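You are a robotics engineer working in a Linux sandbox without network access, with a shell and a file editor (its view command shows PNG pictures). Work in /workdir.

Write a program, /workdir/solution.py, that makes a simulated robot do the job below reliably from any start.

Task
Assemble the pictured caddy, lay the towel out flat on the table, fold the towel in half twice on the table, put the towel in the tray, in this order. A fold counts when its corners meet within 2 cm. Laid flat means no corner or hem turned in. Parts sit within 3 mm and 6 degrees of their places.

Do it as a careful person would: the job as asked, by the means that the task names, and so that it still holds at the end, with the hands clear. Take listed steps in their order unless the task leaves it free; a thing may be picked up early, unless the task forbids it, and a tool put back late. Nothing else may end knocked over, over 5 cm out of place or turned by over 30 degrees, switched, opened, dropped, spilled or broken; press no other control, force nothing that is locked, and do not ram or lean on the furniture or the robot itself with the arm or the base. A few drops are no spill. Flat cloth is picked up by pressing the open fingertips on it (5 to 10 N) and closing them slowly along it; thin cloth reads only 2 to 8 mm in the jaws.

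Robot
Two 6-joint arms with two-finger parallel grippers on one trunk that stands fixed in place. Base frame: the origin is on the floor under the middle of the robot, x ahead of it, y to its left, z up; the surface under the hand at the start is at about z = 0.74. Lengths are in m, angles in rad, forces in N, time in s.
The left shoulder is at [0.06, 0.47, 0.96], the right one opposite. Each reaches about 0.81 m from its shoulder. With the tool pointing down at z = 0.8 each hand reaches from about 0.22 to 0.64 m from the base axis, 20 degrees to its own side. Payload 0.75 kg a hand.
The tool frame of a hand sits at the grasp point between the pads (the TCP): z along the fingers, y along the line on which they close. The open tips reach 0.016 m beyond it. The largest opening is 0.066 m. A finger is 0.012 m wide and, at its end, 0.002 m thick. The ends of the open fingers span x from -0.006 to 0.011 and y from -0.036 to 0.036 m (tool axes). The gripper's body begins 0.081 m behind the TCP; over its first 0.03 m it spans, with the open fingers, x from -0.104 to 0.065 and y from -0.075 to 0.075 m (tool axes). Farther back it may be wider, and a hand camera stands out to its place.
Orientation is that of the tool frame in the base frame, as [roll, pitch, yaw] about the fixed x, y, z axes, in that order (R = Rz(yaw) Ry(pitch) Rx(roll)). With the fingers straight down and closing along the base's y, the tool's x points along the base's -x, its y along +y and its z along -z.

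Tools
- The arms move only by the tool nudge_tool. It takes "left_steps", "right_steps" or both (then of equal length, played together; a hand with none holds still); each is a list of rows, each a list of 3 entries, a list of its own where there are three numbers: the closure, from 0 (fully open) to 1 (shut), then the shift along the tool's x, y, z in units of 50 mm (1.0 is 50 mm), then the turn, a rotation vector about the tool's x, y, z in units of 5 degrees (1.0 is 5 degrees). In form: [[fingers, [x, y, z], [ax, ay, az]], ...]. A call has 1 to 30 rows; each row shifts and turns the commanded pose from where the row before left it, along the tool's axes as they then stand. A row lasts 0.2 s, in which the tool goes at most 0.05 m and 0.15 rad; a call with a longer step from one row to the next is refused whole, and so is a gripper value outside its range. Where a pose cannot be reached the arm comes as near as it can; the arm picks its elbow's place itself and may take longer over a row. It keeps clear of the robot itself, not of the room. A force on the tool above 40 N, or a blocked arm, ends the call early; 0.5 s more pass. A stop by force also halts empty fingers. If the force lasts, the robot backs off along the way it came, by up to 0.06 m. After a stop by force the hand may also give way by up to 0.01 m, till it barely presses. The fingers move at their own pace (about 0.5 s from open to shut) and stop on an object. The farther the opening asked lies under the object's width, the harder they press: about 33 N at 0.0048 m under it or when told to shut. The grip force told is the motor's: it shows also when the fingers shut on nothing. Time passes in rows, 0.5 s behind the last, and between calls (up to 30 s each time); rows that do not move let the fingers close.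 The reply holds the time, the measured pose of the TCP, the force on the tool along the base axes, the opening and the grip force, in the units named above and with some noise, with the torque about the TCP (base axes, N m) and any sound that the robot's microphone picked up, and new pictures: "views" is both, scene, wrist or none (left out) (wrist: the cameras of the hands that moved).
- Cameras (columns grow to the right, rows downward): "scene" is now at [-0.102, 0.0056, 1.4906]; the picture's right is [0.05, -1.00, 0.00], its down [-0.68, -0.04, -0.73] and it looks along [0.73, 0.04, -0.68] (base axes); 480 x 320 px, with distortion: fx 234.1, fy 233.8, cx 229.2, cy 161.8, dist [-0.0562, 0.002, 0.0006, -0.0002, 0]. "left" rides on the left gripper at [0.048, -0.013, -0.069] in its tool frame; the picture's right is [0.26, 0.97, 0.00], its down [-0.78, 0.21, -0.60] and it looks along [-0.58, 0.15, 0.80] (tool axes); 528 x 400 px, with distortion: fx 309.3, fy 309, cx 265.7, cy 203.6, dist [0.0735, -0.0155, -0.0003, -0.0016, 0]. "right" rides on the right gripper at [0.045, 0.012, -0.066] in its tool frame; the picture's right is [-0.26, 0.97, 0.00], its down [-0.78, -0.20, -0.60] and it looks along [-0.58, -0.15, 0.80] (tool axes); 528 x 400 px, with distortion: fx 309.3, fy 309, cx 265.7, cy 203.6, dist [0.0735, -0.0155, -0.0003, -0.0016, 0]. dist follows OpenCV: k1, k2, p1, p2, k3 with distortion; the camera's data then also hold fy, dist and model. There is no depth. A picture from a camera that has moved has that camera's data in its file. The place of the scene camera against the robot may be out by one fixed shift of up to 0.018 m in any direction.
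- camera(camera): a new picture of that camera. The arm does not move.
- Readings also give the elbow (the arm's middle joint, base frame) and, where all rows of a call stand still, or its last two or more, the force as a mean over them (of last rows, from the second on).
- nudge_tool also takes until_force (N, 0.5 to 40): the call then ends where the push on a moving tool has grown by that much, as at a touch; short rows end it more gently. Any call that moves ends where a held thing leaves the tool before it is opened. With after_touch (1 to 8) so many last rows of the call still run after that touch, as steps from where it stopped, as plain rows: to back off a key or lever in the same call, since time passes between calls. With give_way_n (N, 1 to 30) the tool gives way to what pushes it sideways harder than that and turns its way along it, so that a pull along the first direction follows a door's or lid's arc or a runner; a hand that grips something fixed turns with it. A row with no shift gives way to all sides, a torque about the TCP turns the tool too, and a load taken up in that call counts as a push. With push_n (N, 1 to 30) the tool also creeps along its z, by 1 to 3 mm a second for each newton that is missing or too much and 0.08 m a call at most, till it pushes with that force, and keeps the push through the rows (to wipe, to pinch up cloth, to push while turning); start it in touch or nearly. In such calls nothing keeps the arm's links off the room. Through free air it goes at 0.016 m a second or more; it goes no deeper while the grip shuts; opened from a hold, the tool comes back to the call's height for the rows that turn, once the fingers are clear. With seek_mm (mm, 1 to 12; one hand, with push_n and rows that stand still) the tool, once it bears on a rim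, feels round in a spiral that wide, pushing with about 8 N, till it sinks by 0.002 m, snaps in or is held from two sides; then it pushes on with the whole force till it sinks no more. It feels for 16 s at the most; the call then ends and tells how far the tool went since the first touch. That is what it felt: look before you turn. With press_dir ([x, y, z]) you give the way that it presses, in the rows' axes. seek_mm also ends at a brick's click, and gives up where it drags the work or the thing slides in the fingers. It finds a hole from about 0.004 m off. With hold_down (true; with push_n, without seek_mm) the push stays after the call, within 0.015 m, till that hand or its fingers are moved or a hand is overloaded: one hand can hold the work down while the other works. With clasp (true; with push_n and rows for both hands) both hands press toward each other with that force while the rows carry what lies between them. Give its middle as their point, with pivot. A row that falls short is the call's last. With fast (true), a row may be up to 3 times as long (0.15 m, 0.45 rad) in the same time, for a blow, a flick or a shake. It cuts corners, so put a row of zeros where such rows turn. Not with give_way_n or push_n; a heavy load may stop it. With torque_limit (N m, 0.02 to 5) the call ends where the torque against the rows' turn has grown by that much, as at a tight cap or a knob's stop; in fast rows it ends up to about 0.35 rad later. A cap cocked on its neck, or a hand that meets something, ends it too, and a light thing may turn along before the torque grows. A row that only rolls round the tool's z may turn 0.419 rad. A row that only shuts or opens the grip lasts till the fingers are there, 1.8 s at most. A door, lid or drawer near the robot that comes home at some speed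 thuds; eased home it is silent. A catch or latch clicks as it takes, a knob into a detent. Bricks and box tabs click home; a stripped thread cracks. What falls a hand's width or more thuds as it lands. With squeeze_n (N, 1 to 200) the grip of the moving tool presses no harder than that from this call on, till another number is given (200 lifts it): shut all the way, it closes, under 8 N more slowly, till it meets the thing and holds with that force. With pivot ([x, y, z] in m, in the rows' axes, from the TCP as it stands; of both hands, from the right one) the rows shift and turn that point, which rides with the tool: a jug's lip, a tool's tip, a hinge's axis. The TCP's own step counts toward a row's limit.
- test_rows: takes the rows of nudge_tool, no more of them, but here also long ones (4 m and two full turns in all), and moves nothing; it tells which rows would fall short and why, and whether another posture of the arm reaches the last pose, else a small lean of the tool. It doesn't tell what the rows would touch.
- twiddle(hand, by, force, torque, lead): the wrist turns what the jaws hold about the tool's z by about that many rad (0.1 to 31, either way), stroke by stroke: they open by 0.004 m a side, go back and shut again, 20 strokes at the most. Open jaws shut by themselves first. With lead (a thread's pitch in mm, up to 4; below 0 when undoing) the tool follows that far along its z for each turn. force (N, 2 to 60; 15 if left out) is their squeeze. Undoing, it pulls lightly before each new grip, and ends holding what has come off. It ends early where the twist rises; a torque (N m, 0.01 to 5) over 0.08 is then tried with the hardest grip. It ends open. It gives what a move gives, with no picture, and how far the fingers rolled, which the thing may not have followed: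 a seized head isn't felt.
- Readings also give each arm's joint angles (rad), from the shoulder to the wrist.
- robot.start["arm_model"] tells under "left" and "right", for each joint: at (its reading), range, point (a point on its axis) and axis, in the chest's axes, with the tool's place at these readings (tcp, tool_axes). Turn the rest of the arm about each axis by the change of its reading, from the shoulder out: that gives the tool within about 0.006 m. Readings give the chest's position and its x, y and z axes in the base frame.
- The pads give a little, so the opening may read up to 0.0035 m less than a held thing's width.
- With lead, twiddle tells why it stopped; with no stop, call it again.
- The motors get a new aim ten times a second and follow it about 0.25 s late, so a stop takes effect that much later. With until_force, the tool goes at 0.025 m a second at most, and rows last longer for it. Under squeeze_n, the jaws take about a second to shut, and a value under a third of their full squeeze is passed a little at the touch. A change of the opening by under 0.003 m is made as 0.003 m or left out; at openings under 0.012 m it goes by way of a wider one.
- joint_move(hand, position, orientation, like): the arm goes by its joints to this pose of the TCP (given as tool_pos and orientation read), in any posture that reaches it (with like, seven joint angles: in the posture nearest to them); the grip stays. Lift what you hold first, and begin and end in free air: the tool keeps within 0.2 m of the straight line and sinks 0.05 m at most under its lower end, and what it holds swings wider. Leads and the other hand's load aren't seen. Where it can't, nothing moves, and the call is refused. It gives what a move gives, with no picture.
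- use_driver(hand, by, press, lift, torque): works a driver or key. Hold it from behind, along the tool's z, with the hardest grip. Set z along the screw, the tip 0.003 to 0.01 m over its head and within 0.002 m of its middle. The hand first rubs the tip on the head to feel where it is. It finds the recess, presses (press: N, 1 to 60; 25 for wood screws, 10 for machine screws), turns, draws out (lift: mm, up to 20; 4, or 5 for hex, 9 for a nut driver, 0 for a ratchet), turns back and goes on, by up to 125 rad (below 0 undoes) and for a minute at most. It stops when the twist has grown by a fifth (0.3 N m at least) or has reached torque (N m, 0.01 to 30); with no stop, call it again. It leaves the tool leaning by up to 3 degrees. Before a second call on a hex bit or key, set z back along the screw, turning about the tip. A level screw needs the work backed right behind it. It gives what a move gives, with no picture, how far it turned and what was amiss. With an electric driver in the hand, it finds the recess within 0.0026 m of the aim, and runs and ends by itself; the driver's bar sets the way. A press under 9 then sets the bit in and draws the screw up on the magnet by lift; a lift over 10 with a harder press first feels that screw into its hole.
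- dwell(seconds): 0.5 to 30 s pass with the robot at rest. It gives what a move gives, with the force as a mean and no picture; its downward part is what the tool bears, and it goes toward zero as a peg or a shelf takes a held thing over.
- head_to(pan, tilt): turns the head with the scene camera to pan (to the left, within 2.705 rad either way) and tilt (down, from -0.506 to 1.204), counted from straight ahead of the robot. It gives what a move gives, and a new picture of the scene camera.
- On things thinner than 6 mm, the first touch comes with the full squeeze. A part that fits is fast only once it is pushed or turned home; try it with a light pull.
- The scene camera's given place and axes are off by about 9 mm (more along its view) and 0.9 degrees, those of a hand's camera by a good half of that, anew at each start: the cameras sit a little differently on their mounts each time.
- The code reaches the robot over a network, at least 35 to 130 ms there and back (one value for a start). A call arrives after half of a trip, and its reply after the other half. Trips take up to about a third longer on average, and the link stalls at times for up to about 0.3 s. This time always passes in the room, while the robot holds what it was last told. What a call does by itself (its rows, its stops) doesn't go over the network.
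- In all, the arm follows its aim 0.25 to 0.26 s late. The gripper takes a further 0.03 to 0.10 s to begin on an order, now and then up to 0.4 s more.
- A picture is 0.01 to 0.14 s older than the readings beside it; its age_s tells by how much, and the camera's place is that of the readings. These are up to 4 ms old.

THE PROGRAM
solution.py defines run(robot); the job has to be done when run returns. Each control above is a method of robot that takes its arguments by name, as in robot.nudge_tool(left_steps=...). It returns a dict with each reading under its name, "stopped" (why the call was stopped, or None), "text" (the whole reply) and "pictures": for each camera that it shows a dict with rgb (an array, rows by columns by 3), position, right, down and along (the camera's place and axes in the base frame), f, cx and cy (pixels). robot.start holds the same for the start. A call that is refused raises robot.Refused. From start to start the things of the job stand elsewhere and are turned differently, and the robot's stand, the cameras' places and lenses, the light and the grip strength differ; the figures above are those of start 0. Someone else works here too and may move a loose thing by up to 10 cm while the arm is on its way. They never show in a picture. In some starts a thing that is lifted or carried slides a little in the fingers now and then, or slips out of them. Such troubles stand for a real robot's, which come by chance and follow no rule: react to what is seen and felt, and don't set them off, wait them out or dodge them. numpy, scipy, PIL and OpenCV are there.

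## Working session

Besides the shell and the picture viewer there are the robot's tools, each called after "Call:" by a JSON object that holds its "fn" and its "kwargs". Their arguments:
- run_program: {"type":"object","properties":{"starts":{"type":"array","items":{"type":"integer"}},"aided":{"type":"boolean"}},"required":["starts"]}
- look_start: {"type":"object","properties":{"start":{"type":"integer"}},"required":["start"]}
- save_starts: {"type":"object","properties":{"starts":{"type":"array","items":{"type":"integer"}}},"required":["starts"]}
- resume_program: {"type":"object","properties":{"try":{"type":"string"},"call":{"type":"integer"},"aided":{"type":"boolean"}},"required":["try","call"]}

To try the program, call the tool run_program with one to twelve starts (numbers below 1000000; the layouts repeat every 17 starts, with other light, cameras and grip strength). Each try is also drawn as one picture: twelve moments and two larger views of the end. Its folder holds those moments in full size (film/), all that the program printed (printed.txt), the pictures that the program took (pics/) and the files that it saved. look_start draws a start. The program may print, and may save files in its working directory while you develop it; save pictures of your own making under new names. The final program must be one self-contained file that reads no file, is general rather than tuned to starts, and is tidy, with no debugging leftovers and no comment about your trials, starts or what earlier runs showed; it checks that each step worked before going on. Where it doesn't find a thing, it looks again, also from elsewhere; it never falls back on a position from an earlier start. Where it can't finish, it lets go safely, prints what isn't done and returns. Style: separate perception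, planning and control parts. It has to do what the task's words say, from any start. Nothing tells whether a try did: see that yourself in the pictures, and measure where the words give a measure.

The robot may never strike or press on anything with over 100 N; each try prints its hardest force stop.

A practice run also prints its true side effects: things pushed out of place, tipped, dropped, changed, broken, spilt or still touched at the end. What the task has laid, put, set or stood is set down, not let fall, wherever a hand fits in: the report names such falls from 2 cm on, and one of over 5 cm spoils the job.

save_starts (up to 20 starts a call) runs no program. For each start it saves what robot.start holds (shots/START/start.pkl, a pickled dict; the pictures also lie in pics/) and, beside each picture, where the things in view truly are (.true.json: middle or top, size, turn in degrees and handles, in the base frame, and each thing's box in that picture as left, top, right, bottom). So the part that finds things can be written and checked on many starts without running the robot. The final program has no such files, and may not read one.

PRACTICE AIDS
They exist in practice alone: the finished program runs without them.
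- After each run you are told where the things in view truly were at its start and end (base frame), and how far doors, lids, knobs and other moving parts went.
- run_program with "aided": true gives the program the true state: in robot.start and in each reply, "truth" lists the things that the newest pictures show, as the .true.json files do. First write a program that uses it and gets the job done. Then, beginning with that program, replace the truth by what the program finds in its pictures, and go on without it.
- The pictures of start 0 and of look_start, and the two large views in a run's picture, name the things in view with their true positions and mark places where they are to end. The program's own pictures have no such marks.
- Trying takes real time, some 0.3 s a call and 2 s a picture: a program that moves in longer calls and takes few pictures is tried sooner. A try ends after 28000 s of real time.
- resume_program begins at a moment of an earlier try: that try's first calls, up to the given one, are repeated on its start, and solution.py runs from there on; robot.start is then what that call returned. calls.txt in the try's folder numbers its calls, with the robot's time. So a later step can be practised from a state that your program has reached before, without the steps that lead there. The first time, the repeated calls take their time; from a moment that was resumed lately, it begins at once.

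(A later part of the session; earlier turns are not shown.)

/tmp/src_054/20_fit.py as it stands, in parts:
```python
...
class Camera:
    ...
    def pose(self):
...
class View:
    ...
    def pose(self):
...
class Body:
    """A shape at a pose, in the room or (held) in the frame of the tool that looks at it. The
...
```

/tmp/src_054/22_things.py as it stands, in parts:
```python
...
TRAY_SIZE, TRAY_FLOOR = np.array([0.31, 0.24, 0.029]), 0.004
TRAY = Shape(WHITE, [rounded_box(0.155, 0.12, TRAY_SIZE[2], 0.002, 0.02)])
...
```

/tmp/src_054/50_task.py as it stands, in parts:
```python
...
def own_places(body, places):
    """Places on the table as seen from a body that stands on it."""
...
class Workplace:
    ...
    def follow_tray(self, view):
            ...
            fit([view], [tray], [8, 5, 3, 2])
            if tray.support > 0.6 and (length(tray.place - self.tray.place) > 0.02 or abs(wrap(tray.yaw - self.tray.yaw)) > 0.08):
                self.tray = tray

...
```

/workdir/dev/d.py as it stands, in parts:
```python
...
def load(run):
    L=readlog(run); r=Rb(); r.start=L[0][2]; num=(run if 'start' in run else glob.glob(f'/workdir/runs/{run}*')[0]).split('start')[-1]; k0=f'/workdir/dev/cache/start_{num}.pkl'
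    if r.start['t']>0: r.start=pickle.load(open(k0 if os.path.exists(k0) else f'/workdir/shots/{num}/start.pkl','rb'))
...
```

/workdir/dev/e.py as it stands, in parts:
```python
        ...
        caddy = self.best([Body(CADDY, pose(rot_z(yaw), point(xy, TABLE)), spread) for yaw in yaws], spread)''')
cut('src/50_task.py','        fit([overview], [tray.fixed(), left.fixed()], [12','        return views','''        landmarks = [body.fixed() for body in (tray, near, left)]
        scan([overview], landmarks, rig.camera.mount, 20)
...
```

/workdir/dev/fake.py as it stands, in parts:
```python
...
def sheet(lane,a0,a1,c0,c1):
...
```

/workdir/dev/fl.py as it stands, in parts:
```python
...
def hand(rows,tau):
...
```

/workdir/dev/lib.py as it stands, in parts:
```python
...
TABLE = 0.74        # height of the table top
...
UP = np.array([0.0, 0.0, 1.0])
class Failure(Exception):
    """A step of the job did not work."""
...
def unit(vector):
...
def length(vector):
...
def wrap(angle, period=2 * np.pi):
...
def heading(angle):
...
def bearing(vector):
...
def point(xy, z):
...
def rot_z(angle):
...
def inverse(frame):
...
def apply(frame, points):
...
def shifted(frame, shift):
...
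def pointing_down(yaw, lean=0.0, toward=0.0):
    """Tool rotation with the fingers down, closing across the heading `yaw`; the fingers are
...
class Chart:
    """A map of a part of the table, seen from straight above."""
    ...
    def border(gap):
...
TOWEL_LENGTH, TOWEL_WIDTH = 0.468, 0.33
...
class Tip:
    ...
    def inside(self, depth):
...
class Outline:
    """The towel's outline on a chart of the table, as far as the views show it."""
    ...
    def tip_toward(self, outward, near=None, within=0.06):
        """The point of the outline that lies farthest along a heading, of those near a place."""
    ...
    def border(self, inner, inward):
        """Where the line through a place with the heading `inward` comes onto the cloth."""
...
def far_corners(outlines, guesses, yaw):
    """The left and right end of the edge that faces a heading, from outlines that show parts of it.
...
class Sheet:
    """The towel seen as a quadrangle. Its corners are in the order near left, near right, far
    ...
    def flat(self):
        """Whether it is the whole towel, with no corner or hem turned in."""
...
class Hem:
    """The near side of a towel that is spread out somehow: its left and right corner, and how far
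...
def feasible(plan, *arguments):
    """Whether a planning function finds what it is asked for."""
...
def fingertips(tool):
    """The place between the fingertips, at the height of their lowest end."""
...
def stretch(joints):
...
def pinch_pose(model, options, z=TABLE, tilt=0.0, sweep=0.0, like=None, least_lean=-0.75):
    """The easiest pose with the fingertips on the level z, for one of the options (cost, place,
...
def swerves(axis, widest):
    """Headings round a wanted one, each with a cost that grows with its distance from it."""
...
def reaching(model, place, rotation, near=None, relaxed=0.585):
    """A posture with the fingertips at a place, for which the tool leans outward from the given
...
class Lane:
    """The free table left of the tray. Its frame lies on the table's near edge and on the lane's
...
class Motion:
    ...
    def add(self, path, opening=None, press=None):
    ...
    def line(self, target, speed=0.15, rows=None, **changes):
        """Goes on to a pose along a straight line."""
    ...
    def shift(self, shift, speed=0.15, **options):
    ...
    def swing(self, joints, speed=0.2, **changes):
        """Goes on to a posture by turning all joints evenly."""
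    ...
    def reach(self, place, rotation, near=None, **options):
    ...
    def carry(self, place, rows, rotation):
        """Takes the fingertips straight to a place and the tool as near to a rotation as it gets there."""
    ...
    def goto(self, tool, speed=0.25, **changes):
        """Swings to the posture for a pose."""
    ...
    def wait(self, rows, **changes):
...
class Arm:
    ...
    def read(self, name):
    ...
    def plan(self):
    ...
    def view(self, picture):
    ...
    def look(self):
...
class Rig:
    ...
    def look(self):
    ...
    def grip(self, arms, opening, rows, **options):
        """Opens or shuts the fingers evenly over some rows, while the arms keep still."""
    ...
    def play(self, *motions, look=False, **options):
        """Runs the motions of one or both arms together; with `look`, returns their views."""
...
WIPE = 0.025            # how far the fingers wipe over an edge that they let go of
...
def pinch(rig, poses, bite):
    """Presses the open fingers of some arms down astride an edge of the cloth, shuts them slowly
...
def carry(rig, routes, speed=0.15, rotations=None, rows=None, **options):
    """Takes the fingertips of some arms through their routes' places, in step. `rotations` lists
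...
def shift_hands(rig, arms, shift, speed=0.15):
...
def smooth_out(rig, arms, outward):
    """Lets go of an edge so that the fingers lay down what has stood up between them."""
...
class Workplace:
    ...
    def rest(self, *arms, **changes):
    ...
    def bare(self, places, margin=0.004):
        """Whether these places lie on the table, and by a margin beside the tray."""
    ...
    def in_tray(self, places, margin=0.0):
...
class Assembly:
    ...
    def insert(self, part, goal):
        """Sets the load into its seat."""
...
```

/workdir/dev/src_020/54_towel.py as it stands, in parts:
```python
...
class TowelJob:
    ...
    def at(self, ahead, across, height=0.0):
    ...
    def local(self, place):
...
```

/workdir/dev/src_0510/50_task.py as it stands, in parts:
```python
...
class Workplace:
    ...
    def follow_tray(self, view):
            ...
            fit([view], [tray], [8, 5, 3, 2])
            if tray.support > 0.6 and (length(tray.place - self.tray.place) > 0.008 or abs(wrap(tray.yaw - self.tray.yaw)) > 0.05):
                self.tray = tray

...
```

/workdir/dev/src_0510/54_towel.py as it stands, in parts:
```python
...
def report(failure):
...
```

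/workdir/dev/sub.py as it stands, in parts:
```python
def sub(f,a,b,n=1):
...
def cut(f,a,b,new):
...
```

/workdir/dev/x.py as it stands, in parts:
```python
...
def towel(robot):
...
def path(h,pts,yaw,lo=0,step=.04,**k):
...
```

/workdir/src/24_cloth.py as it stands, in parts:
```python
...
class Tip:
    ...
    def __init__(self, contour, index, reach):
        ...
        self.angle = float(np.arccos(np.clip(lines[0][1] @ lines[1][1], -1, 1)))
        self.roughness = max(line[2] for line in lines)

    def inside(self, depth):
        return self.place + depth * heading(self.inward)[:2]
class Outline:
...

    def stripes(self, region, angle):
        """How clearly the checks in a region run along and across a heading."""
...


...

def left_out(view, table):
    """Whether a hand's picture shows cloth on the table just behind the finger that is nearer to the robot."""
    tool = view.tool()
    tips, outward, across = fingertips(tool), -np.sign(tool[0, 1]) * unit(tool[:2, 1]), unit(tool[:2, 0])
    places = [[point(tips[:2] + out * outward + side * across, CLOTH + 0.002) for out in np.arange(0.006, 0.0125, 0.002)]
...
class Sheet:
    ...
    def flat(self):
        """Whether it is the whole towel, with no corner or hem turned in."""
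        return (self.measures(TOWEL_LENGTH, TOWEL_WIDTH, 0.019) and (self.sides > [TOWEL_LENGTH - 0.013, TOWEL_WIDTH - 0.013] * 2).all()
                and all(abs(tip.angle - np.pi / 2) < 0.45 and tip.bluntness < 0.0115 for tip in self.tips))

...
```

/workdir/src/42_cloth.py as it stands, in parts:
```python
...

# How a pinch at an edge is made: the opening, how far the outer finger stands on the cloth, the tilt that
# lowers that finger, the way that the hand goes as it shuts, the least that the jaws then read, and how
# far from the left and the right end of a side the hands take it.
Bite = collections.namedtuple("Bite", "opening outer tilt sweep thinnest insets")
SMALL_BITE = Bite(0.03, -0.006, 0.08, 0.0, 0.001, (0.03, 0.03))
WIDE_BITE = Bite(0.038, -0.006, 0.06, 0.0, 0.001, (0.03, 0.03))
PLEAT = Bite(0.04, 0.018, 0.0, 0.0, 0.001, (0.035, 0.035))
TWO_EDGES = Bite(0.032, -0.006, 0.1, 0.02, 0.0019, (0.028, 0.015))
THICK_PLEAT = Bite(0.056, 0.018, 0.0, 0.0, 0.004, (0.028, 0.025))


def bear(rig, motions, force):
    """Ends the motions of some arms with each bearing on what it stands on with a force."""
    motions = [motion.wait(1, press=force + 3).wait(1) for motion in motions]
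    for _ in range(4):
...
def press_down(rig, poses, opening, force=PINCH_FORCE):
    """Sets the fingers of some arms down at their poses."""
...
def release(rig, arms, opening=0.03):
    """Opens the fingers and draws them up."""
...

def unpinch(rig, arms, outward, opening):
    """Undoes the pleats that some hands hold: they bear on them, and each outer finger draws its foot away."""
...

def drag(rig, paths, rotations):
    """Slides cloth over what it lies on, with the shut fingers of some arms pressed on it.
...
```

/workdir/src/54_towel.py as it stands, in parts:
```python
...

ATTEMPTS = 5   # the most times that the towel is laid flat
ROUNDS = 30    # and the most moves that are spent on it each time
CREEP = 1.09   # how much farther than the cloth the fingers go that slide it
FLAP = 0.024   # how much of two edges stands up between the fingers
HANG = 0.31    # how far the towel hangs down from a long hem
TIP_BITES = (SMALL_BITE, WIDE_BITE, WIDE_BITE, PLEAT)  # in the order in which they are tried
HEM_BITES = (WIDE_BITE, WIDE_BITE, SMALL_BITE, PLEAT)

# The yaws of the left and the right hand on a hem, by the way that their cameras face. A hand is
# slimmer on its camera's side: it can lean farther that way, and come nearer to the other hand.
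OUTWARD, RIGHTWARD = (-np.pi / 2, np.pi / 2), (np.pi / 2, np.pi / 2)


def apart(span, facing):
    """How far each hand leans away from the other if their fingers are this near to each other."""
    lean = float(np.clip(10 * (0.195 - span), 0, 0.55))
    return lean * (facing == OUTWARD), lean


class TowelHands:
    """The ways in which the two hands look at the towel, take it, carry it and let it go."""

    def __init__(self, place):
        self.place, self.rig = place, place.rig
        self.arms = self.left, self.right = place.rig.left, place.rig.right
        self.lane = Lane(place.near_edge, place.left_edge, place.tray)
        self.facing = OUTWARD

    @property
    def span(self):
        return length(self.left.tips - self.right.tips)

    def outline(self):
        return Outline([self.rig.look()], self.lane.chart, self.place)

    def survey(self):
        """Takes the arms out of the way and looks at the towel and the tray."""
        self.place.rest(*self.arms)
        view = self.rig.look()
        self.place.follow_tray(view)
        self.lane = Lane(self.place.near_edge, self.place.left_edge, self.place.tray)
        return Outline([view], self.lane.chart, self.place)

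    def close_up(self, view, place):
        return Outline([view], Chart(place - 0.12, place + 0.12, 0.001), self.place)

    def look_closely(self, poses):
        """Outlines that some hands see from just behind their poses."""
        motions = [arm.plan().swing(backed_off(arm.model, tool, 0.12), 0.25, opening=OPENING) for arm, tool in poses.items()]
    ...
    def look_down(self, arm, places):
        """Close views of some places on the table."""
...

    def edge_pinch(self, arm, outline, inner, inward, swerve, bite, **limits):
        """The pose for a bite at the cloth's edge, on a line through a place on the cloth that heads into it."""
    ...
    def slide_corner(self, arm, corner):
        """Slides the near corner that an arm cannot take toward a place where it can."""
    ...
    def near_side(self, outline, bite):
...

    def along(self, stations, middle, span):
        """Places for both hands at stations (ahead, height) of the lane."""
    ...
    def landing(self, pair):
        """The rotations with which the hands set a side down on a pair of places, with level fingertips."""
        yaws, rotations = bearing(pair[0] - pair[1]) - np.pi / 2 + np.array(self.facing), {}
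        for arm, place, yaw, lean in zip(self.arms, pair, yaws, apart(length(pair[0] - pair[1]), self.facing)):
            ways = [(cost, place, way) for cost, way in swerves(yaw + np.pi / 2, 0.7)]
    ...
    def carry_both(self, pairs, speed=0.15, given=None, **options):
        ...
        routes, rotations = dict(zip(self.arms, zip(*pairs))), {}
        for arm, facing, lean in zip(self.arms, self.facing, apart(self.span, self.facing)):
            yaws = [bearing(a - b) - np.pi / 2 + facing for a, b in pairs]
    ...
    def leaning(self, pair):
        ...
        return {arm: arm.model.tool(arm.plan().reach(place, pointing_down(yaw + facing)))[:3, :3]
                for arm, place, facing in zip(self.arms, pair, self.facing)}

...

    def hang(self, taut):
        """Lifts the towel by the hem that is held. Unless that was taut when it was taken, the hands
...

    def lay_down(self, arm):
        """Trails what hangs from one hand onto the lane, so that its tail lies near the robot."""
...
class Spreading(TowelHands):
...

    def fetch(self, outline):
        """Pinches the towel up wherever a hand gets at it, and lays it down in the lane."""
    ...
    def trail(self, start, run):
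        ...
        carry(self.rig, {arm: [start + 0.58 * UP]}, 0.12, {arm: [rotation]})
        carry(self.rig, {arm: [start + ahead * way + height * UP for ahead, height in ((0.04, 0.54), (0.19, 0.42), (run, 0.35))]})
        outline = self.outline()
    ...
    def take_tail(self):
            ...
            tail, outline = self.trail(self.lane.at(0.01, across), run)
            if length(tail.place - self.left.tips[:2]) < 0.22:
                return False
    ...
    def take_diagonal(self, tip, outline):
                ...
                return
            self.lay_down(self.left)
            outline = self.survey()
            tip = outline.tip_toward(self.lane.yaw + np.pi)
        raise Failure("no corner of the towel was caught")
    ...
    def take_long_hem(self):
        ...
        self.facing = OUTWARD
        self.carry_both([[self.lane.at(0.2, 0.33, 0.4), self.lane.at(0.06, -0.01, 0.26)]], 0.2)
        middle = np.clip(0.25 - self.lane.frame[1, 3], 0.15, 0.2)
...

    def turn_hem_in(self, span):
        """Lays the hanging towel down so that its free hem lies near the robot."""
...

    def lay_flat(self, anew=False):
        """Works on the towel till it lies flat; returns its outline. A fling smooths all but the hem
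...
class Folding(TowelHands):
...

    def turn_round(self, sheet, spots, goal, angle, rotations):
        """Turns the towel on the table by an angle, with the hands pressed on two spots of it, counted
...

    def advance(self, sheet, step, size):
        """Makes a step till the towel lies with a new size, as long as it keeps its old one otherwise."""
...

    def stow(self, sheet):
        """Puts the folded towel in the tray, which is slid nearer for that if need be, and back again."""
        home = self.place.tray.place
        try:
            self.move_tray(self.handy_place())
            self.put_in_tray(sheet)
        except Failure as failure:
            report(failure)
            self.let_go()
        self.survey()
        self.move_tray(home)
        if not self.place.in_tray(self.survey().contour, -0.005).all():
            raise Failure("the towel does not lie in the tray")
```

```bash
cd /workdir; cp -r src /tmp/src_060; cat dev/sub.py; cat > /tmp/e1.py <<'E'
import sys; sys.path.insert(0,'/workdir/dev')
from sub import *
T='src/54_towel.py'; C='src/42_cloth.py'; P='src/24_cloth.py'
# ---- perception
sub(P,'''        self.roughness = max(line[2] for line in lines)
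''','''        self.roughness = max(line[2] for line in lines)
        self.flanks = [line[1] for line in lines]
''')
sub(P,'''    def stripes(self, region, angle):''','''    def dog_ear(self, near, inward):
        """Where a corner would lie if it were flat, and how far short of that the cloth ends."""
        corner = self.corner(near, inward + 0.75 * np.pi, inward - 0.75 * np.pi)
        offsets = self.contour - corner
        return corner, (offsets @ heading(inward)[:2]).min(where=np.linalg.norm(offsets, axis=1) < 0.06, initial=0.06)

    def stripes(self, region, angle):''')
sub(P,'''def left_out(view, table):
    """Whether a hand's picture shows cloth on the table just behind the finger that is nearer to the robot."""
    tool = view.tool()
    tips, outward, across = fingertips(tool), -np.sign(tool[0, 1]) * unit(tool[:2, 1]), unit(tool[:2, 0])''',
'''def left_out(view, outward, table):
    """Whether a hand's picture shows cloth on the table just behind the finger on the side of a heading."""
    tool = view.tool()
    tips, outward, across = fingertips(tool), np.sign(tool[:3, 1] @ heading(outward)) * unit(tool[:2, 1]), unit(tool[:2, 0])''')
sub(P,'''        """Whether it is the whole towel, with no corner or hem turned in."""''','''        """Whether it is the whole towel, with no hem and no more than the tip of a corner turned in."""''')
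sub(P,'abs(tip.angle - np.pi / 2) < 0.45 and tip.bluntness < 0.0115','abs(tip.angle - np.pi / 2) < 0.6 and tip.bluntness < 0.02')
# ---- control
cut(C,'# How a pinch at an edge is made','\n\ndef bear(','''# How a pinch at an edge is made: the opening, how far the outer finger stands on the cloth, the tilt that
# lowers that finger, the way that the hand goes as it shuts, the least that the jaws then read, and how
# far the edge reaches beyond the fingers once it is laid down.
Bite = collections.namedtuple("Bite", "opening outer tilt sweep thinnest flap")
SMALL_BITE = Bite(0.03, -0.006, 0.08, 0.0, 0.001, 0.011)
WIDE_BITE = Bite(0.038, -0.006, 0.06, 0.0, 0.001, 0.017)
PLEAT = Bite(0.04, 0.018, 0.0, 0.0, 0.001, 0.035)
TWO_EDGES = Bite(0.032, -0.006, 0.1, 0.02, 0.0019, 0.024)
TWO_FOLDS = Bite(0.04, -0.006, 0.11, 0.024, 0.0019, 0.03)
''')
cut(C,'def unpinch(','def drag(','''def iron(rig, arm, tool, outward, opening):
    """Turns the tip of a corner back out: the fingers are set down shut behind it, and the inner
    one holds the cloth while the outer one strokes over the tip."""
    rig.play(arm.plan().goto(shifted(tool, 0.04 * UP), opening=0.0))
    press_down(rig, {arm: tool}, 0.0, 4.0)
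    way = arm.tool[:3, 1] * np.sign(arm.tool[:3, 1] @ outward)
    with contextlib.suppress(Stopped):
        rig.play(arm.plan().shift(way * opening / 2, rows=7, opening=opening).wait(3).wait(1, press=0))
    release(rig, [arm], opening)


''')
E
python3 /tmp/e1.py; git -C /workdir status >/dev/null 2>&1; grep -n "insets\|unpinch\|THICK" src/*.py; sed -n 85,125p /tmp/src_054/54_towel.py
```

```text
def sub(f,a,b,n=1):
    f='/workdir/'+f; s=open(f).read(); assert s.count(a)>=1,(f,a); open(f,'w').write(s.replace(a,b) if n==0 else s.replace(a,b,n))
def cut(f,a,b,new):
    "replaces from the start of a up to (not including) b; b=None: to the end"
    f='/workdir/'+f; s=open(f).read(); i=s.index(a); j=len(s) if b is None else s.index(b,i+1); open(f,'w').write(s[:i]+new+s[j:])
src/54_towel.py:89:        inner = corners[index] + 0.017 * heading(yaw + np.pi * far)[:2] + bite.insets[index] * unit(corners[1 - index] - corners[index])
src/54_towel.py:90:        lean = apart(length(corners[0] - corners[1]) - sum(bite.insets) + 0.008, self.facing)[index]
src/54_towel.py:406:        unpinch(self.rig, self.arms, -heading(self.lane.yaw), PLEAT.opening)
src/54_towel.py:498:        self.take_side(sheet.corners[[3, 2]], sheet.outline, [THICK_PLEAT] * 3, far=True)
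src/54_towel.py:499:        span, hang = self.span - 0.002, TOWEL_LENGTH / 2 - THICK_PLEAT.outer - THICK_PLEAT.opening
src/54_towel.py:505:        unpinch(self.rig, self.arms, self.place.tray.pose()[:3, 0], THICK_PLEAT.opening)
            outline, = self.look_closely({arm: self.tip_pinch(arm, tip, outline)})
            tip = outline.tip_toward(tip.inward + np.pi, tip.place, 0.05)
            pinch(self.rig, {arm: self.tip_pinch(arm, tip, outline, bite)}, bite)
            if arm.holds:
                return
        raise Failure("a tip of the towel could not be pinched up")

    def side_pinch(self, arm, outline, corners, bite):
        """The pose for a bite at this arm's end of the side between a left and a right corner."""
        index, yaw = self.arms.index(arm), bearing(corners[0] - corners[1]) - np.pi / 2
        inner = corners[index] + 0.017 * heading(yaw)[:2] + bite.insets[index] * unit(corners[1 - index] - corners[index])
        lean = apart(length(corners[0] - corners[1]) - sum(bite.insets) + 0.008, self.facing)[index]
        return self.edge_pinch(arm, outline, [(0, inner, yaw)], bite, like=yaw + self.facing[index], least_lean=lean or -0.75)

    def slide_corner(self, arm, corner):
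        """Slides the near corner that an arm cannot take toward a place where it can."""
        ahead, across = self.lane.local(corner)
        widest, inward = (self.lane.width - 0.035, -0.035) if arm is self.left else (max(across - 0.03, 0.0), 0.035)
        shift = np.clip([np.clip(ahead, 0.045, 0.07) - ahead, np.clip(across, 0.0, widest) - across], -0.07, 0.07)
        path = [self.lane.at(*([ahead + 0.035, across + inward] + share * shift), 0.003) for share in np.linspace(0, 1, 5)]
        drag(self.rig, {self.left: path}, {self.left: pointing_down(-0.6)})

    def near_side(self, outline, bite):
        """The near corners of the towel, once both can be taken, and the outline that shows them."""
        for _ in range(4):
            corners = Hem(outline, self.lane.yaw).corners
            awkward = [(arm, corner) for arm, corner in zip(self.arms, corners)
                       if self.lane.local(corner)[0] < 0.014 or not feasible(self.side_pinch, arm, outline, corners, bite)]
            if not awkward:
                return corners, outline
            self.slide_corner(*awkward[0])
            outline = self.survey()
        raise Failure("the towel's near side did not come within reach")

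    def take_side(self, outline, bites, facing=OUTWARD):
        """Pinches up the near side of the towel at both its corners, trying the bites in turn.
        Returns where the corners lay, and how much cloth each hand has taken."""
        self.facing, taken = facing, np.zeros(2)
        corners, outline = self.near_side(outline, bites[0])
        outlines, yaw = dict.fromkeys(self.arms, outline), bearing(corners[0] - corners[1]) - np.pi / 2
        for bite in bites:
```

```bash
cd /workdir; cat > /tmp/e2.py <<'E'
import sys; sys.path.insert(0,'/workdir/dev')
from sub import *
T='src/54_towel.py'
cut(T,'ATTEMPTS = 5','class TowelHands','''ATTEMPTS = 5   # the most times that the towel is laid flat
ROUNDS = 30    # and the most moves that are spent on it each time
FLIPS = 3      # how often it is turned over for the sake of a corner's tip
CREEP = 1.09   # how much farther than the cloth the fingers go that slide it
HANG = 0.31    # how far the towel hangs down from a long hem

# The yaws of the left and the right hand on a side, by the way that their cameras face. A hand is
# slimmer on its camera's side: it can lean farther that way, and come nearer to the other hand.
OUTWARD, RIGHTWARD = (-np.pi / 2, np.pi / 2), (np.pi / 2, np.pi / 2)

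# How a side is taken: the bites in the order in which they are tried, the way that the cameras
# face, and how far from its ends the left and the right hand take it.
Grip = collections.namedtuple("Grip", "bites facing insets")
HEM_GRIP = Grip((WIDE_BITE, WIDE_BITE, SMALL_BITE, PLEAT), OUTWARD, (0.03, 0.03))
SHEET_GRIP = Grip((SMALL_BITE, WIDE_BITE, WIDE_BITE), OUTWARD, (0.016, 0.016))
STRIP_GRIP = Grip((TWO_EDGES,) * 3, RIGHTWARD, (0.015, 0.028))
PACKET_GRIP = Grip((TWO_FOLDS,) * 3, RIGHTWARD, (0.025, 0.025))


def apart(span):
    """How far the left and the right hand lean away from each other if their fingers are this near."""
    return 0.0, float(np.clip(10 * (0.195 - span), 0, 0.55))


''')
sub(T,'''        self.facing = OUTWARD

    @property''','''        self.grip = HEM_GRIP

    @property''')
cut(T,'    def edge_pinch(','    def slide_corner(','''    def edge_pinch(self, arm, outline, lines, swerve, bite, **limits):
        """The pose for a bite at the cloth's edge, about along one of some lines: (cost, place on
        the cloth, heading into it)."""
        options = []
        for cost, inner, inward in lines:
            for more, way in swerves(inward, swerve):
                fingers = outline.border(inner, way) + np.outer([bite.outer, bite.outer + bite.opening], heading(way)[:2])
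                if self.place.bare(fingers, 0.018).all():
                    options.append((cost + more, fingers.mean(0), way))
        return pinch_pose(arm.model, options, TABLE + 0.0007, bite.tilt, bite.sweep, **limits)

    def side_pinch(self, arm, outline, corners, bite, far=False):
        """The pose for a bite at this arm's end of the near or far side, between its left and its right corner."""
        index, yaw, insets = self.arms.index(arm), bearing(corners[0] - corners[1]) - np.pi / 2, self.grip.insets
        inner = corners[index] + 0.017 * heading(yaw + np.pi * far)[:2] + insets[index] * unit(corners[1 - index] - corners[index])
        lean = apart(length(corners[0] - corners[1]) - sum(insets) + 0.008)[index]
        return self.edge_pinch(arm, outline, [(0, inner, yaw + np.pi * far)], 0.6, bite,
                               like=yaw + self.grip.facing[index], least_lean=lean or -0.75)

''')
cut(T,'    def near_side(','    def along(','''    def take_near_side(self, outline, grip):
        """Takes the near side of the towel, once both its corners lie where they can be taken."""
        self.grip = grip
        for _ in range(4):
            corners = Hem(outline, self.lane.yaw).corners
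            awkward = [(arm, corner) for arm, corner in zip(self.arms, corners)
                       if self.lane.local(corner)[0] < 0.014 or not feasible(self.side_pinch, arm, outline, corners, grip.bites[0])]
            if not awkward:
                return self.take_side(outline, corners)
            self.slide_corner(*awkward[0])
            outline = self.survey()
        raise Failure("the towel's near side did not come within reach")

    def take_side(self, outline, corners, far=False):
        """Pinches up a side of the towel at both its corners. Returns where the corners lay, and
        how long a flap each hand has taken."""
        outlines, yaw = dict.fromkeys(self.arms, outline), bearing(corners[0] - corners[1]) - np.pi / 2
        corners, flaps, outward = corners.copy(), np.zeros(2), yaw if far else yaw + np.pi
        for bite in self.grip.bites:
            arms = [arm for arm in self.arms if not arm.holds]
            outlines.update(zip(arms, self.look_closely({arm: self.side_pinch(arm, outlines[arm], corners, bite, far) for arm in arms})))
            for index in map(self.arms.index, arms):
                corners[index] = outlines[self.arms[index]].corner(corners[index], outward, yaw + np.pi * (0.5 - index))
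                flaps[index] = bite.flap
            pinch(self.rig, {arm: self.side_pinch(arm, outlines[arm], corners, bite, far) for arm in arms}, bite)
            missed = [arm for arm in arms if arm.width < bite.thinnest or bite.sweep and left_out(arm.look(), outward, self.place)]
            if not missed:
                return corners, flaps
            smooth_out(self.rig, missed, heading(outward)) if any(arm.holds for arm in missed) else release(self.rig, missed)
        raise Failure("a side of the towel could not be pinched up")

''')
sub(T,'np.array(self.facing), {}','np.array(self.grip.facing), {}')
sub(T,'apart(length(pair[0] - pair[1]), self.facing)','apart(length(pair[0] - pair[1]))')
sub(T,'zip(self.arms, self.facing, apart(self.span, self.facing))','zip(self.arms, self.grip.facing, apart(self.span))')
sub(T,'zip(self.arms, pair, self.facing)','zip(self.arms, pair, self.grip.facing)')
# hang belongs to Spreading
s=open('/workdir/'+T).read(); i=s.index('    def hang('); j=s.index('    def lay_down('); hang=s[i:j]
cut(T,'    def hang(','    def lay_down(','')
sub(T,'    def turn_hem_in(',hang+'    def turn_hem_in(')
sub(T,'''    def fetch(self, outline):''','''    def __init__(self, place):
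        super().__init__(place)
        self.gentle = True  # whether tips are taken by a flank, which spares them a crease but is less sure

    def tip_pinch(self, arm, tip, outline, bite=SMALL_BITE):
        """The pose for a bite at a tip. Of its flanks, the one that leads to what the other hand holds is the better."""
        if not self.gentle:
            return self.edge_pinch(arm, outline, [(0, tip.inside(0.024), tip.inward)], 1.5, bite)
        other, lines = self.arms[1 - self.arms.index(arm)], []
        for flank in tip.flanks:
            inward = bearing(flank) + np.pi / 2 * np.sign(wrap(tip.inward - bearing(flank)))
            cost = -other.holds * flank @ unit(other.tips[:2] - tip.place)
            lines.append((cost, tip.place + 0.04 * flank + 0.017 * heading(inward)[:2], inward))
        return self.edge_pinch(arm, outline, lines, 0.6, bite)

    def take_tip(self, arm, tip, outline):
        """Pinches up a tip of the towel."""
        for bite in (WIDE_BITE if self.gentle else SMALL_BITE, WIDE_BITE, WIDE_BITE, PLEAT):
            outline, = self.look_closely({arm: self.tip_pinch(arm, tip, outline)})
            tip = outline.tip_toward(tip.inward + np.pi, tip.place, 0.05)
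            pinch(self.rig, {arm: self.tip_pinch(arm, tip, outline, bite)}, bite)
            if arm.holds:
                return
        raise Failure("a tip of the towel could not be pinched up")

    def fetch(self, outline):''')
sub(T,'''        carry(self.rig, {arm: [start + ahead * way + height * UP for ahead, height in ((0.04, 0.54), (0.19, 0.42), (run, 0.35))]})''',
'''        stations = np.array([(0.04, 0.54), (0.19, 0.42), (run, 0.35)]) - [0, 0.025 * self.gentle]
        carry(self.rig, {arm: [start + ahead * way + height * UP for ahead, height in stations]})''')
sub(T,"if length(tail.place - self.left.tips[:2]) < 0.22:","if length(tail.place - self.left.tips[:2]) < run - 0.12:")
sub(T,'''            self.lay_down(self.left)
            outline = self.survey()
''','''            self.lay_down(self.left)
            self.gentle, outline = False, self.survey()
''')
sub(T,"        self.facing = OUTWARD\n        self.carry_both([[self.lane.at(0.2, 0.33","        self.carry_both([[self.lane.at(0.2, 0.33")
cut(T,'    def lay_flat(','    def turn_round(','''    def iron_corner(self, place, inward):
        """Turns the tip of a corner back out if it is turned in. Tells whether it then lies flat."""
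        for stroked in (False, True):
            view, = self.look_down(self.left, [place + 0.025 * heading(inward)[:2]])
            place, missing = self.close_up(view, place).dog_ear(place, inward)
            if missing < 0.008 or stroked:
                break
            ways = [(cost, place + 0.018 * heading(way)[:2], way) for cost, way in swerves(inward, 0.5)]
            for arm in [arm for arm in self.arms if feasible(pinch_pose, arm.model, ways)][:1]:
                self.place.rest(*(other for other in self.arms if other is not arm))
                iron(self.rig, arm, pinch_pose(arm.model, ways, TABLE + 0.001, -0.04), -heading(inward), 0.04)
                self.place.rest(self.right)
        return missing < 0.008

    def iron_corners(self, sheet):
        """Tells whether all corners could be made to lie flat."""
        inwards = unit(np.roll(sheet.corners, 1, 0) - sheet.corners) + unit(np.roll(sheet.corners, -1, 0) - sheet.corners)
        return all([self.iron_corner(sheet.corners[index], bearing(inwards[index])) for index in (1, 2, 3, 0)])

    def lay_flat(self, anew=False):
        """Works on the towel till it lies flat; returns its outline. A fling smooths all but the hem
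        that is held, so a faulty near hem is first turned away from the robot. That also turns the
        towel over, and so brings up a corner's tip that lies under it."""
        moves, mishaps, flips = [], 0, 0
        for _ in range(ROUNDS):
            try:
                outline = self.survey()
                if flat := outline.area > 0.9 * TOWEL_LENGTH * TOWEL_WIDTH and Sheet(outline).flat:
                    if self.iron_corners(Sheet(outline)) or flips == FLIPS:
                        return self.survey()
                    anew, moves, flips, outline = False, [], flips + 1, self.survey()
                hem = Hem(outline, self.lane.yaw)
                spread = outline.area > (0.33 if hem.neat else 0.45) * TOWEL_LENGTH * TOWEL_WIDTH and 0.36 < hem.length < 0.51
                stuck = moves.count("turn") >= (2 if hem.length < 0.43 else 3) and not hem.neat or len(moves) == 7
                if mishaps % 4 == 3 or self.place.in_tray(outline.contour).mean() > 0.3:
                    self.fetch(outline)
                elif anew or not spread or mishaps > 1 or stuck:
                    anew, moves = False, []
                    self.take_diagonal(*self.free_corner(outline))
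                    self.take_long_hem()
                    self.gentle = False
                    self.turn_hem_in(self.hang(False))
                else:
                    moves.append("fling" if hem.neat and not flat and moves[-2:] != ["fling"] * 2 else "turn")
                    self.take_near_side(outline, HEM_GRIP)
                    (self.fling_flat if moves[-1] == "fling" else self.turn_hem_in)(self.hang(hem.neat))
                mishaps = 0
            except Failure as failure:
                report(failure)
                self.let_go()
                self.gentle, mishaps = False, mishaps + 1
        raise Failure("the towel could not be laid flat")


class Folding(TowelHands):
    """Folds the flat towel twice and puts it in the tray."""

    def fold(self, outline, half, grip, level):
        """Lays the near side on the far one. Lifting the near side first draws the far one to where
        the right hand reaches it."""
        corners, flaps = self.take_near_side(outline, grip)
        tips, width = np.array([arm.tips[:2] for arm in self.arms]), length(corners[0] - corners[1])
        insets = (tips - corners) @ unit(corners[0] - corners[1])
        middle, span = self.lane.local(tips.mean(0))[1], self.span - 0.002
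        far = min(0.035 + half, self.farthest(middle - span / 2 + 0.01, 0.007))
        hands, lift = far - half - 0.02, 1.4 * half - max(flaps.mean(), 0.018)
        self.carry_both(self.along([(hands, 0.4 * lift)], middle, span))
        for _ in range(4):
            self.carry_both(self.along([(hands, lift), (hands, half - 0.04), (far - 0.12, 0.075)], middle, span))
            views = self.carry_both(self.along([(far - 0.085, 0.04)], middle, span), 0.12, look=True)
            guesses = np.array(self.along([(far, 0)], middle - insets.mean(), width)[0])[:, :2]
            if pairs := self.fold_end(views, guesses, insets, flaps, level):
                return self.set_down(pairs, 0.1, unit(np.cross(pairs[-1][0] - pairs[-1][1], UP)))
            lift, middle = lift + 0.02, max(middle - 0.015, width / 2 - 0.015)
        raise Failure("the towel's far side did not come within reach")

    def fold_end(self, views, guesses, insets, flaps, level):
        """The last pairs of places of a fold, from what the hands see ahead of them; None if they are not within reach."""
        outlines = []
        for view, arm in zip(views, self.arms):
            with contextlib.suppress(Failure):
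                outlines.append(Outline([view], Chart(arm.tips + [0.025, -0.16, 0], arm.tips + [0.17, 0.16, 0], 0.001), self.place))
        with contextlib.suppress(Failure):
            goals = far_corners(outlines, guesses, self.lane.yaw)
            across = unit(goals[0] - goals[1])
            ahead = np.array([across[1], -across[0]])
            goals += np.outer(insets, across) - np.outer(flaps, ahead)
            pairs = [[point(goal - back * ahead, level + height) for goal in goals] for back, height in ((0.025, 0.025), (0.0, 0.005))]
            if self.landing(pairs[-1]) and self.landing(np.add(pairs[-1], point(0.6 * WIPE * ahead, 0))):
                return pairs
        return None

    def fold_sheet(self, sheet):
        self.fold(sheet.outline, TOWEL_WIDTH / 2, SHEET_GRIP, TABLE + 0.002)

    def fold_strip(self, sheet):
        self.fold(sheet.outline, TOWEL_LENGTH / 2, STRIP_GRIP, TABLE + 0.005)

''')
E
python3 /tmp/e2.py; sed -n '/def fold(self/,/def fold_sheet/p' /tmp/src_054/54_towel.py; python3 - <<'E'
import sys,glob; sys.path.insert(0,'/workdir/dev')
from d import *
for n in range(17):
    rig,V,T=load(sorted(glob.glob(f'/workdir/runs/0[2-5]?_start{n}')+glob.glob(f'/workdir/runs/0[2-5]?_start{n+17}'))[0].split('/')[-1]); w=rig.w; l=Lane(w.near_edge,w.left_edge,w.tray)
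    c=T.get('sink caddy',{})
    print(n,'lane',l.frame[:2,3].round(3),round(l.yaw,3),'w',round(l.width,3),'tray',w.tray.place[:2].round(3),round(w.tray.yaw,2),'caddy',c.get('centre'),c.get('yaw'))
E
```

```text
    def fold(self, outline, half, bites, facing, level):
        """Lays the near side on the far one. Lifting the near side first draws the far one to where
        the right hand reaches it."""
        corners, taken = self.take_side(outline, bites, facing)
        tips, width = np.array([arm.tips[:2] for arm in self.arms]), length(corners[0] - corners[1])
        insets = (tips - corners) @ unit(corners[0] - corners[1])
        middle, span = self.lane.local(tips.mean(0))[1], self.span - 0.002
        far = min(0.035 + half, self.farthest(middle - span / 2 + 0.01, 0.007))
        hands, lift = far - half - 0.02, 1.4 * half - taken.mean()
        self.carry_both(self.along([(hands, 0.4 * lift)], middle, span))
        for _ in range(4):
            self.carry_both(self.along([(hands, lift), (hands, half - 0.04), (far - 0.12, 0.075)], middle, span))
            views = self.carry_both(self.along([(far - 0.085, 0.04)], middle, span), 0.12, look=True)
            guesses = np.array(self.along([(far, 0)], middle - insets.mean(), width)[0])[:, :2]
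            if pairs := self.fold_end(views, guesses, insets, taken, level):
                return self.set_down(pairs, 0.1, unit(np.cross(pairs[-1][0] - pairs[-1][1], UP)))
            lift, middle = lift + 0.02, max(middle - 0.015, width / 2 - 0.015)
        raise Failure("the towel's far side did not come within reach")

    def fold_end(self, views, guesses, insets, taken, level):
        """The last pairs of places of a fold, from what the hands see ahead of them; None if they are not within reach."""
        outlines = []
        for view, arm in zip(views, self.arms):
            with contextlib.suppress(Failure):
                outlines.append(Outline([view], Chart(arm.tips + [0.025, -0.16, 0], arm.tips + [0.17, 0.16, 0], 0.001), self.place))
        with contextlib.suppress(Failure):
            goals = far_corners(outlines, guesses, self.lane.yaw)
            across = unit(goals[0] - goals[1])
            ahead = np.array([across[1], -across[0]])
            goals += np.outer(insets, across) - np.outer(taken, ahead)
            pairs = [[point(goal - back * ahead, level + height) for goal in goals] for back, height in ((0.025, 0.025), (0.0, 0.005))]
            if self.landing(pairs[-1]) and self.landing(np.add(pairs[-1], point(0.6 * WIPE * ahead, 0))):
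                return pairs
        return None

    def fold_sheet(self, sheet):
0 lane [ 0.241 -0.024] -0.002 w 0.505 tray [ 0.468 -0.197] -0.11 caddy [0.32, -0.445, 0.751] -92.0
1 lane [0.294 0.035] -0.004 w 0.502 tray [ 0.541 -0.144] 0.22 caddy [0.382, -0.482, 0.751] 73.0
2 lane [ 0.243 -0.019] 0.004 w 0.505 tray [ 0.423 -0.187] 0.01 caddy [0.326, -0.555, 0.751] 109.0
3 lane [0.247 0.1  ] 0.008 w 0.488 tray [ 0.471 -0.082] -0.27 caddy [0.319, -0.424, 0.751] -62.0
4 lane [0.245 0.084] -0.001 w 0.499 tray [ 0.43  -0.082] 0.12 caddy [0.333, -0.363, 0.751] 102.0
5 lane [ 0.295 -0.065] 0.012 w 0.505 tray [ 0.544 -0.252] -0.17 caddy [0.362, -0.569, 0.751] -94.0
6 lane [ 0.243 -0.021] -0.003 w 0.505 tray [ 0.469 -0.213] -0.03 caddy [0.317, -0.466, 0.751] -81.0
7 lane [ 0.294 -0.024] -0.002 w 0.505 tray [ 0.515 -0.205] -0.05 caddy [0.379, -0.559, 0.751] -87.0
8 lane [0.251 0.034] -0.001 w 0.507 tray [ 0.481 -0.138] 0.18 caddy [0.325, -0.493, 0.751] -61.0
9 lane [0.246 0.039] 0.001 w 0.495 tray [ 0.455 -0.137] 0.21 caddy [0.329, -0.448, 0.751] -96.0
10 lane [0.296 0.02 ] -0.005 w 0.516 tray [ 0.531 -0.178] -0.03 caddy [0.362, -0.499, 0.751] -94.0
11 lane [ 0.255 -0.018] 0.004 w 0.505 tray [ 0.468 -0.19 ] 0.05 caddy [0.33, -0.482, 0.751] -113.0
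12 lane [0.242 0.033] -0.006 w 0.555 tray [ 0.436 -0.12 ] -0.02 caddy [0.31, -0.445, 0.751] 106.0
13 lane [ 0.243 -0.017] -0.006 w 0.505 tray [ 0.461 -0.218] -0.07 caddy [0.332, -0.456, 0.751] -70.0
14 lane [0.292 0.02 ] 0.004 w 0.518 tray [ 0.564 -0.153] 0.01 caddy [0.358, -0.392, 0.751] -94.0
15 lane [ 0.242 -0.117] 0.005 w 0.505 tray [ 0.501 -0.298] -0.13 caddy [0.329, -0.628, 0.751] -85.0
16 lane [ 0.295 -0.071] -0.002 w 0.505 tray [ 0.497 -0.27 ] -0.12 caddy [0.383, -0.537, 0.751] -97.0
```

```bash
cd /workdir; grep -A3 -E "MOVE drag" runs/054_start10/notes.txt runs/054_start3/notes.txt runs/054_start26/notes.txt | grep -E "drag|sheet|strip" | cut -c1-200; grep -n "def spot_tray" -A22 src/22_things.py; grep -n "^class Body" -A45 src/20_fit.py | head -70; grep -n "BRUSH\b\|BRUSH =" src/2*.py | head; cat > /tmp/e3.py <<'E'
import sys; sys.path.insert(0,'/workdir/dev')
from sub import *
T='src/54_towel.py'
cut(T,'    def turn_round(','    def advance(','''    def turn_round(self, spots, goal, angle, rotations):
        """Turns the towel on the table by an angle, with the hands pressed on two spots of it. The
        right hand goes straight to its goal."""
        start, shares = point(spots[1], TABLE), np.linspace(0, 1, 6 + round(12 * abs(angle)))
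        rights = [start + share * (goal - start) + 0.004 * UP for share in shares]
        levers = [rot_z(share * angle) @ point(spots[0] - spots[1], 0) for share in shares]
        drag(self.rig, {self.left: np.add(rights, levers), self.right: rights}, dict(zip(self.arms, rotations)))

    def turn_strip(self, sheet):
        """Turns the once folded towel lengthwise. It ends as far ahead as the left hand can take
        its far end, and as far left as the right hand can fold it."""
        border = next((across for across in np.arange(0.16, 0.0, -0.01) if self.farthest(across + 0.04, 0.007) > 0.255), 0.0)
        rotation = pointing_down(-0.6)
        for _ in range(3):
            spots = sheet.corners.mean(0) + np.array([[0.155, 0.025], [-0.19, -0.035]]) @ rot_z(-sheet.axis)[:2, :2]
            angle = CREEP * (self.lane.yaw - sheet.axis)
            for ahead in np.arange(0.09, 0.04, -0.005):
                goal = self.lane.at(ahead, border + 0.047)
                joints = reaching(self.left.model, goal + rot_z(angle) @ point(spots[0] - spots[1], 0), rotation)
                if joints is not None and stretch(joints) < 0.59:
                    break
            self.turn_round(spots, goal, angle, (rotation, pointing_down(1.3)))
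            sheet = Sheet(self.survey())
            near = np.array([self.lane.local(corner) for corner in sheet.corners[:2]])
            if sheet.outline.area < 0.42 * TOWEL_LENGTH * TOWEL_WIDTH:
                raise Failure("the folded towel has crumpled")
            if abs(sheet.axis - self.lane.yaw) < 0.11 and near[:, 0].min() > 0.016 and abs(near[1, 1] - border) < 0.03:
                break
        return sheet

    def packet_place(self):
        """The farthest place to the left at which the right hand can take the twice folded towel by its right side."""
        yaw = self.lane.yaw + PACKET_YAW
        for across in np.arange(0.4, 0.1, -0.01):
            middle = self.lane.at(0.15, across)
            ways = [(cost, middle + rot_z(yaw) @ [-0.085, -0.055, 0], way) for cost, way in swerves(yaw + np.pi / 2, 0.3)]
            if feasible(pinch_pose, self.right.model, ways, TABLE, TWO_FOLDS.tilt, TWO_FOLDS.sweep, yaw):
                break
        return middle

    def turn_packet(self, sheet):
        """Turns the twice folded towel till the side that the first fold has closed lies toward the tray."""
        yaw, goal = sheet.axis + np.pi, self.packet_place()
        for _ in range(4):
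            middle, angle = sheet.corners.mean(0), self.lane.yaw + PACKET_YAW - yaw
            if abs(angle) < 0.15 and length(goal[:2] - middle) < 0.02:
                break
            angle = angle / 2 if abs(angle) > 1.8 else angle
            lever = 0.6 * (sheet.corners[0 if angle < 0 else 3] - middle)
            self.turn_round([middle + lever, middle - lever], goal - rot_z(CREEP * angle) @ point(lever, 0), CREEP * angle,
                            (pointing_down(1.3), pointing_down(1.3, 0.55, 1.3)))
            sheet = Sheet(self.survey())
            yaw += angle + wrap(sheet.axis - yaw - angle, np.pi)
        return sheet

    def move_tray(self, goal):
        """Slides the tray to a pose. The right hand grips its right wall in line with its middle."""
        for _ in range(2):
            tray, yaw = self.place.tray, bearing(goal[:3, 0])
            shift = own_places(tray, goal[:3, 3])
            if length(shift) < 0.012 and abs(tray.yaw - yaw) < 0.1:
                return
            wall = [np.clip(-0.12 * np.tan(np.pi / 2 - bearing(shift)), -0.06, 0.06), 0.0015 - TRAY_SIZE[1] / 2, 0.016]
            start, rotation = apply(tray.pose(), wall), pointing_down(tray.yaw)
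            above = self.right.plan().reach(start + 0.16 * UP, rotation)
            self.rig.play(self.right.plan().swing(above, 0.25, opening=0.028).carry(start + 0.03 * UP, 4, rotation).carry(start, 3, rotation))
            self.rig.grip([self.right], 0.0, 2)
            with contextlib.suppress(Failure):
                if self.right.holds:
                    carry(self.rig, {self.right: [apply(goal, wall)]}, 0.08, {self.right: [pointing_down(yaw)]})
                    self.place.tray = Body(TRAY, goal)
            self.rig.grip([self.right], 0.02, 1)
            shift_hands(self.rig, [self.right], 0.16 * UP)
            self.survey()

    def beside(self, sheet):
        """The pose for the tray just right of the folded towel."""
        ahead, across = np.array([self.lane.local(corner) for corner in sheet.corners]).T
        return self.lane.frame @ pose(position=(max(ahead.mean(), 0.145), across.min() - 0.034 - TRAY_SIZE[1] / 2, 0))

    def put_in_tray(self, sheet):
        """Takes the folded towel by its closed side and draws it over the tray's left wall."""
        self.grip = PACKET_GRIP
        self.take_side(sheet.outline, sheet.corners[[2, 1]], far=True)
        tray, hands = self.place.tray.pose(), np.array([arm.tips for arm in self.arms])
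        hands = apply(inverse(tray), hands + 0.01 * (hands[::-1] - hands))
        offsets, start = (hands - hands.mean(0)) * [1, 1, 0], hands.mean(0)

        def pair(across, height):
            return apply(tray, offsets + [np.clip(start[0], -0.02, 0.02), across, height])

        last = next((across for across in np.arange(-0.045, 0.0, 0.005) if feasible(self.leaning, pair(across, 0.016))), 0.0)
        self.carry_both([pair(start[1] - 0.005, 0.03), pair(0.125, 0.05), pair(0.08, 0.05), pair(0.02, 0.03), pair(last, 0.016)], 0.06)
        smooth_out(self.rig, self.arms, -tray[:3, 1])

''')
cut(T,'    def stow(',None,'''    def stow(self, sheet):
        """Puts the folded towel in the tray, which is slid nearer for that, and back again."""
        sheet = self.turn_packet(sheet)
        home = self.place.tray.pose()
        try:
            self.move_tray(self.beside(sheet))
            self.put_in_tray(Sheet(self.survey()))
        except Failure as failure:
            report(failure)
            self.withdraw(self.arms)
        self.survey()
        self.move_tray(home)
        if not self.place.in_tray(self.survey().contour, -0.005).all():
            raise Failure("the towel does not lie in the tray")
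''')
sub(T,'''HANG = 0.31    # how far the towel hangs down from a long hem
''','''HANG = 0.31    # how far the towel hangs down from a long hem
PACKET_YAW = 0.17  # how the folded towel is turned for both hands to draw it into the tray
''')
sub('src/50_task.py','> 0.02 or abs(wrap(tray.yaw - self.tray.yaw)) > 0.08','> 0.008 or abs(wrap(tray.yaw - self.tray.yaw)) > 0.05')
E
python3 /tmp/e3.py; python3 dev/build.py
```

```text
runs/054_start10/notes.txt:MOVE drag -101
runs/054_start10/notes.txt-  sheet [157, 470, 122, 471] yaw 0 flaw 23 blunt [4, 4, 6, 12] ang [96, 125, 112, 64] area 0.45
runs/054_start10/notes.txt:MOVE drag -1
runs/054_start10/notes.txt-  sheet [165, 466, 129, 473] yaw -1 flaw 22 blunt [4, 4, 2, 11] ang [92, 128, 110, 65] area 0.47
runs/054_start10/notes.txt-DONE turn_strip # 146 t 379 {'10': [30, 30], '32': [10, 10]} 0.44
runs/054_start10/notes.txt:MOVE drag -78
runs/054_start10/notes.txt-  sheet [247, 185, 219, 161] yaw 6 flaw 9 blunt [5, 5, 4, 7] ang [98, 90, 95, 85] area 0.26
runs/054_start3/notes.txt:MOVE drag -102
runs/054_start3/notes.txt-DONE turn_strip # 107 t 291 {'10': [25, 27], '32': [3, 3]} 0.44
runs/054_start3/notes.txt-  strip [[54, 160], [55, -8], [506, 30], [478, 139]]
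runs/054_start3/notes.txt:MOVE drag -96
runs/054_start3/notes.txt-  sheet [245, 177, 228, 165] yaw 8 flaw 9 blunt [6, 5, 8, 6] ang [89, 96, 94, 79] area 0.25
runs/054_start26/notes.txt:MOVE drag -100
runs/054_start26/notes.txt-  sheet [170, 476, 165, 472] yaw 17 flaw 9 blunt [4, 4, 7, 7] ang [98, 91, 93, 86] area 0.51
runs/054_start26/notes.txt:MOVE drag -18
runs/054_start26/notes.txt-  sheet [170, 483, 166, 470] yaw 3 flaw 10 blunt [6, 3, 8, 9] ang [92, 91, 87, 81] area 0.52
runs/054_start26/notes.txt-DONE turn_strip # 248 t 649 {'10': [3, 5], '32': [6, 9]} 0.5
111:def spot_tray(views):
112-    chart = Chart((0.2, -0.7), (0.85, 0.35), 0.005)
113-    images = [view.likeness(WHITE, 0.11) > 0.5 for view in views]
114-    score, xy, yaw = spot(views, chart, images, outline(0.155, 0.12, 0), TABLE + 0.02,
115-                          np.radians(np.arange(-90, 90, 4)), 0.02)
116-    if score < 0.4:
117-        raise Failure("the tray is not in view")
118-    return Body(TRAY, pose(rot_z(yaw), point(xy, TABLE)))
119-
120-
121-def spot_table_edges(views):
122-    """The near and the left edge of the table, as bodies whose x axis points off the table."""
123-    chart = Chart((0.1, -0.8), (0.75, 0.85), 0.004)
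124-    share, count = chart.merge(views, [view.likeness(WOOD, 0.11) > 0.5 for view in views], TABLE)
125-    wood, seen = share > 0.5, count > 0
126-    near = np.argmin(np.cumsum(wood.sum(1) / np.maximum(seen.sum(1), 20) - 0.2))
127-    left = np.argmax(np.cumsum(wood[near:].sum(0) / np.maximum(seen[near:].sum(0), 20) - 0.2))
128-    x, y = chart.xy[near, left]
129-    return (Body(TABLE_EDGE, pose(rot_z(np.pi), (x, y - 1.04, TABLE)), (1e-5, 1e-5, 0.03, 0.03, 1e-5, 1e-6)),
130-            Body(TABLE_EDGE, pose(rot_z(np.pi / 2), (x + 0.04, y, TABLE)), (1e-5, 1e-5, 0.03, 1e-5, 0.03, 1e-6)))
131-
132-
133-def spot_leaflet(view):
178:class Body:
179-    """A shape at a pose, in the room or (held) in the frame of the tool that looks at it. The
180-    pose is uncertain by a turn round its middle and a shift, along the axes of that frame. Its
181-    `cargo` tells the poses on it of other shapes, which move with it."""
182-
183-    RESTING = (1e-5, 1e-5, 0.3, 0.03, 0.03, 1e-6)
184-    FREE = (0.1, 0.1, 0.1, 0.005, 0.005, 0.004)
185-
186-    def __init__(self, shape, origin, spread=RESTING, held=False, cargo=()):
187-        self.shape, self.origin, self.held, self.cargo = shape, origin, held, dict(cargo)
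188-        self.error = Unknown(*spread)
189-        self.support, self.shown, self.clarity = 0.0, 0, 0.0
190-
191-    def pose(self, view=None):
192-        middle = apply(self.origin, self.shape.middle)
193-        frame = shifted(small_pose(self.error.value) @ shifted(self.origin, -middle), middle)
194-        return view.tool() @ frame if self.held and view else frame
195-
196-    def loose(self, spread=FREE):
197-        return Body(self.shape, self.pose(), spread, self.held, self.cargo)
198-
199-    def group(self):
200-        return [self] + [Rider(self, shape) for shape in self.cargo]
201-
202-    def fixed(self):
203-        return self.loose((1e-6,) * 6)
204-
205-    def may_show(self, view):
206-        """Mask of the pixels at which this body can be seen."""
207-        return view.clear
208-
209-    @property
210-    def place(self):
211-        return self.pose()[:3, 3]
212-
213-    @property
214-    def middle(self):
215-        return apply(self.pose(), self.shape.middle)
216-
217-    @property
218-    def yaw(self):
219-        return bearing(self.pose()[:3, 0])
220-
221-
222-class Rider(Body):
223-    """A piece of another body's cargo."""
src/22_things.py:46:BRUSH = Shape(WOOD, [np.vstack([circle(radius / 1000, z / 1000) for radius, z in part]) for part in (
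src/23_parts.py:86:         BRUSH: Mark(bristliness, circle(0.017, 0), 0.019, 0.007 * UP, ((0, 1), (1.1, 16), (1.4, 16), (1.68, 24)))}
src/23_parts.py:108:        yaws = [0.0] if shape in (CUP, BRUSH) else np.radians(np.arange(0, 180, 4))
```

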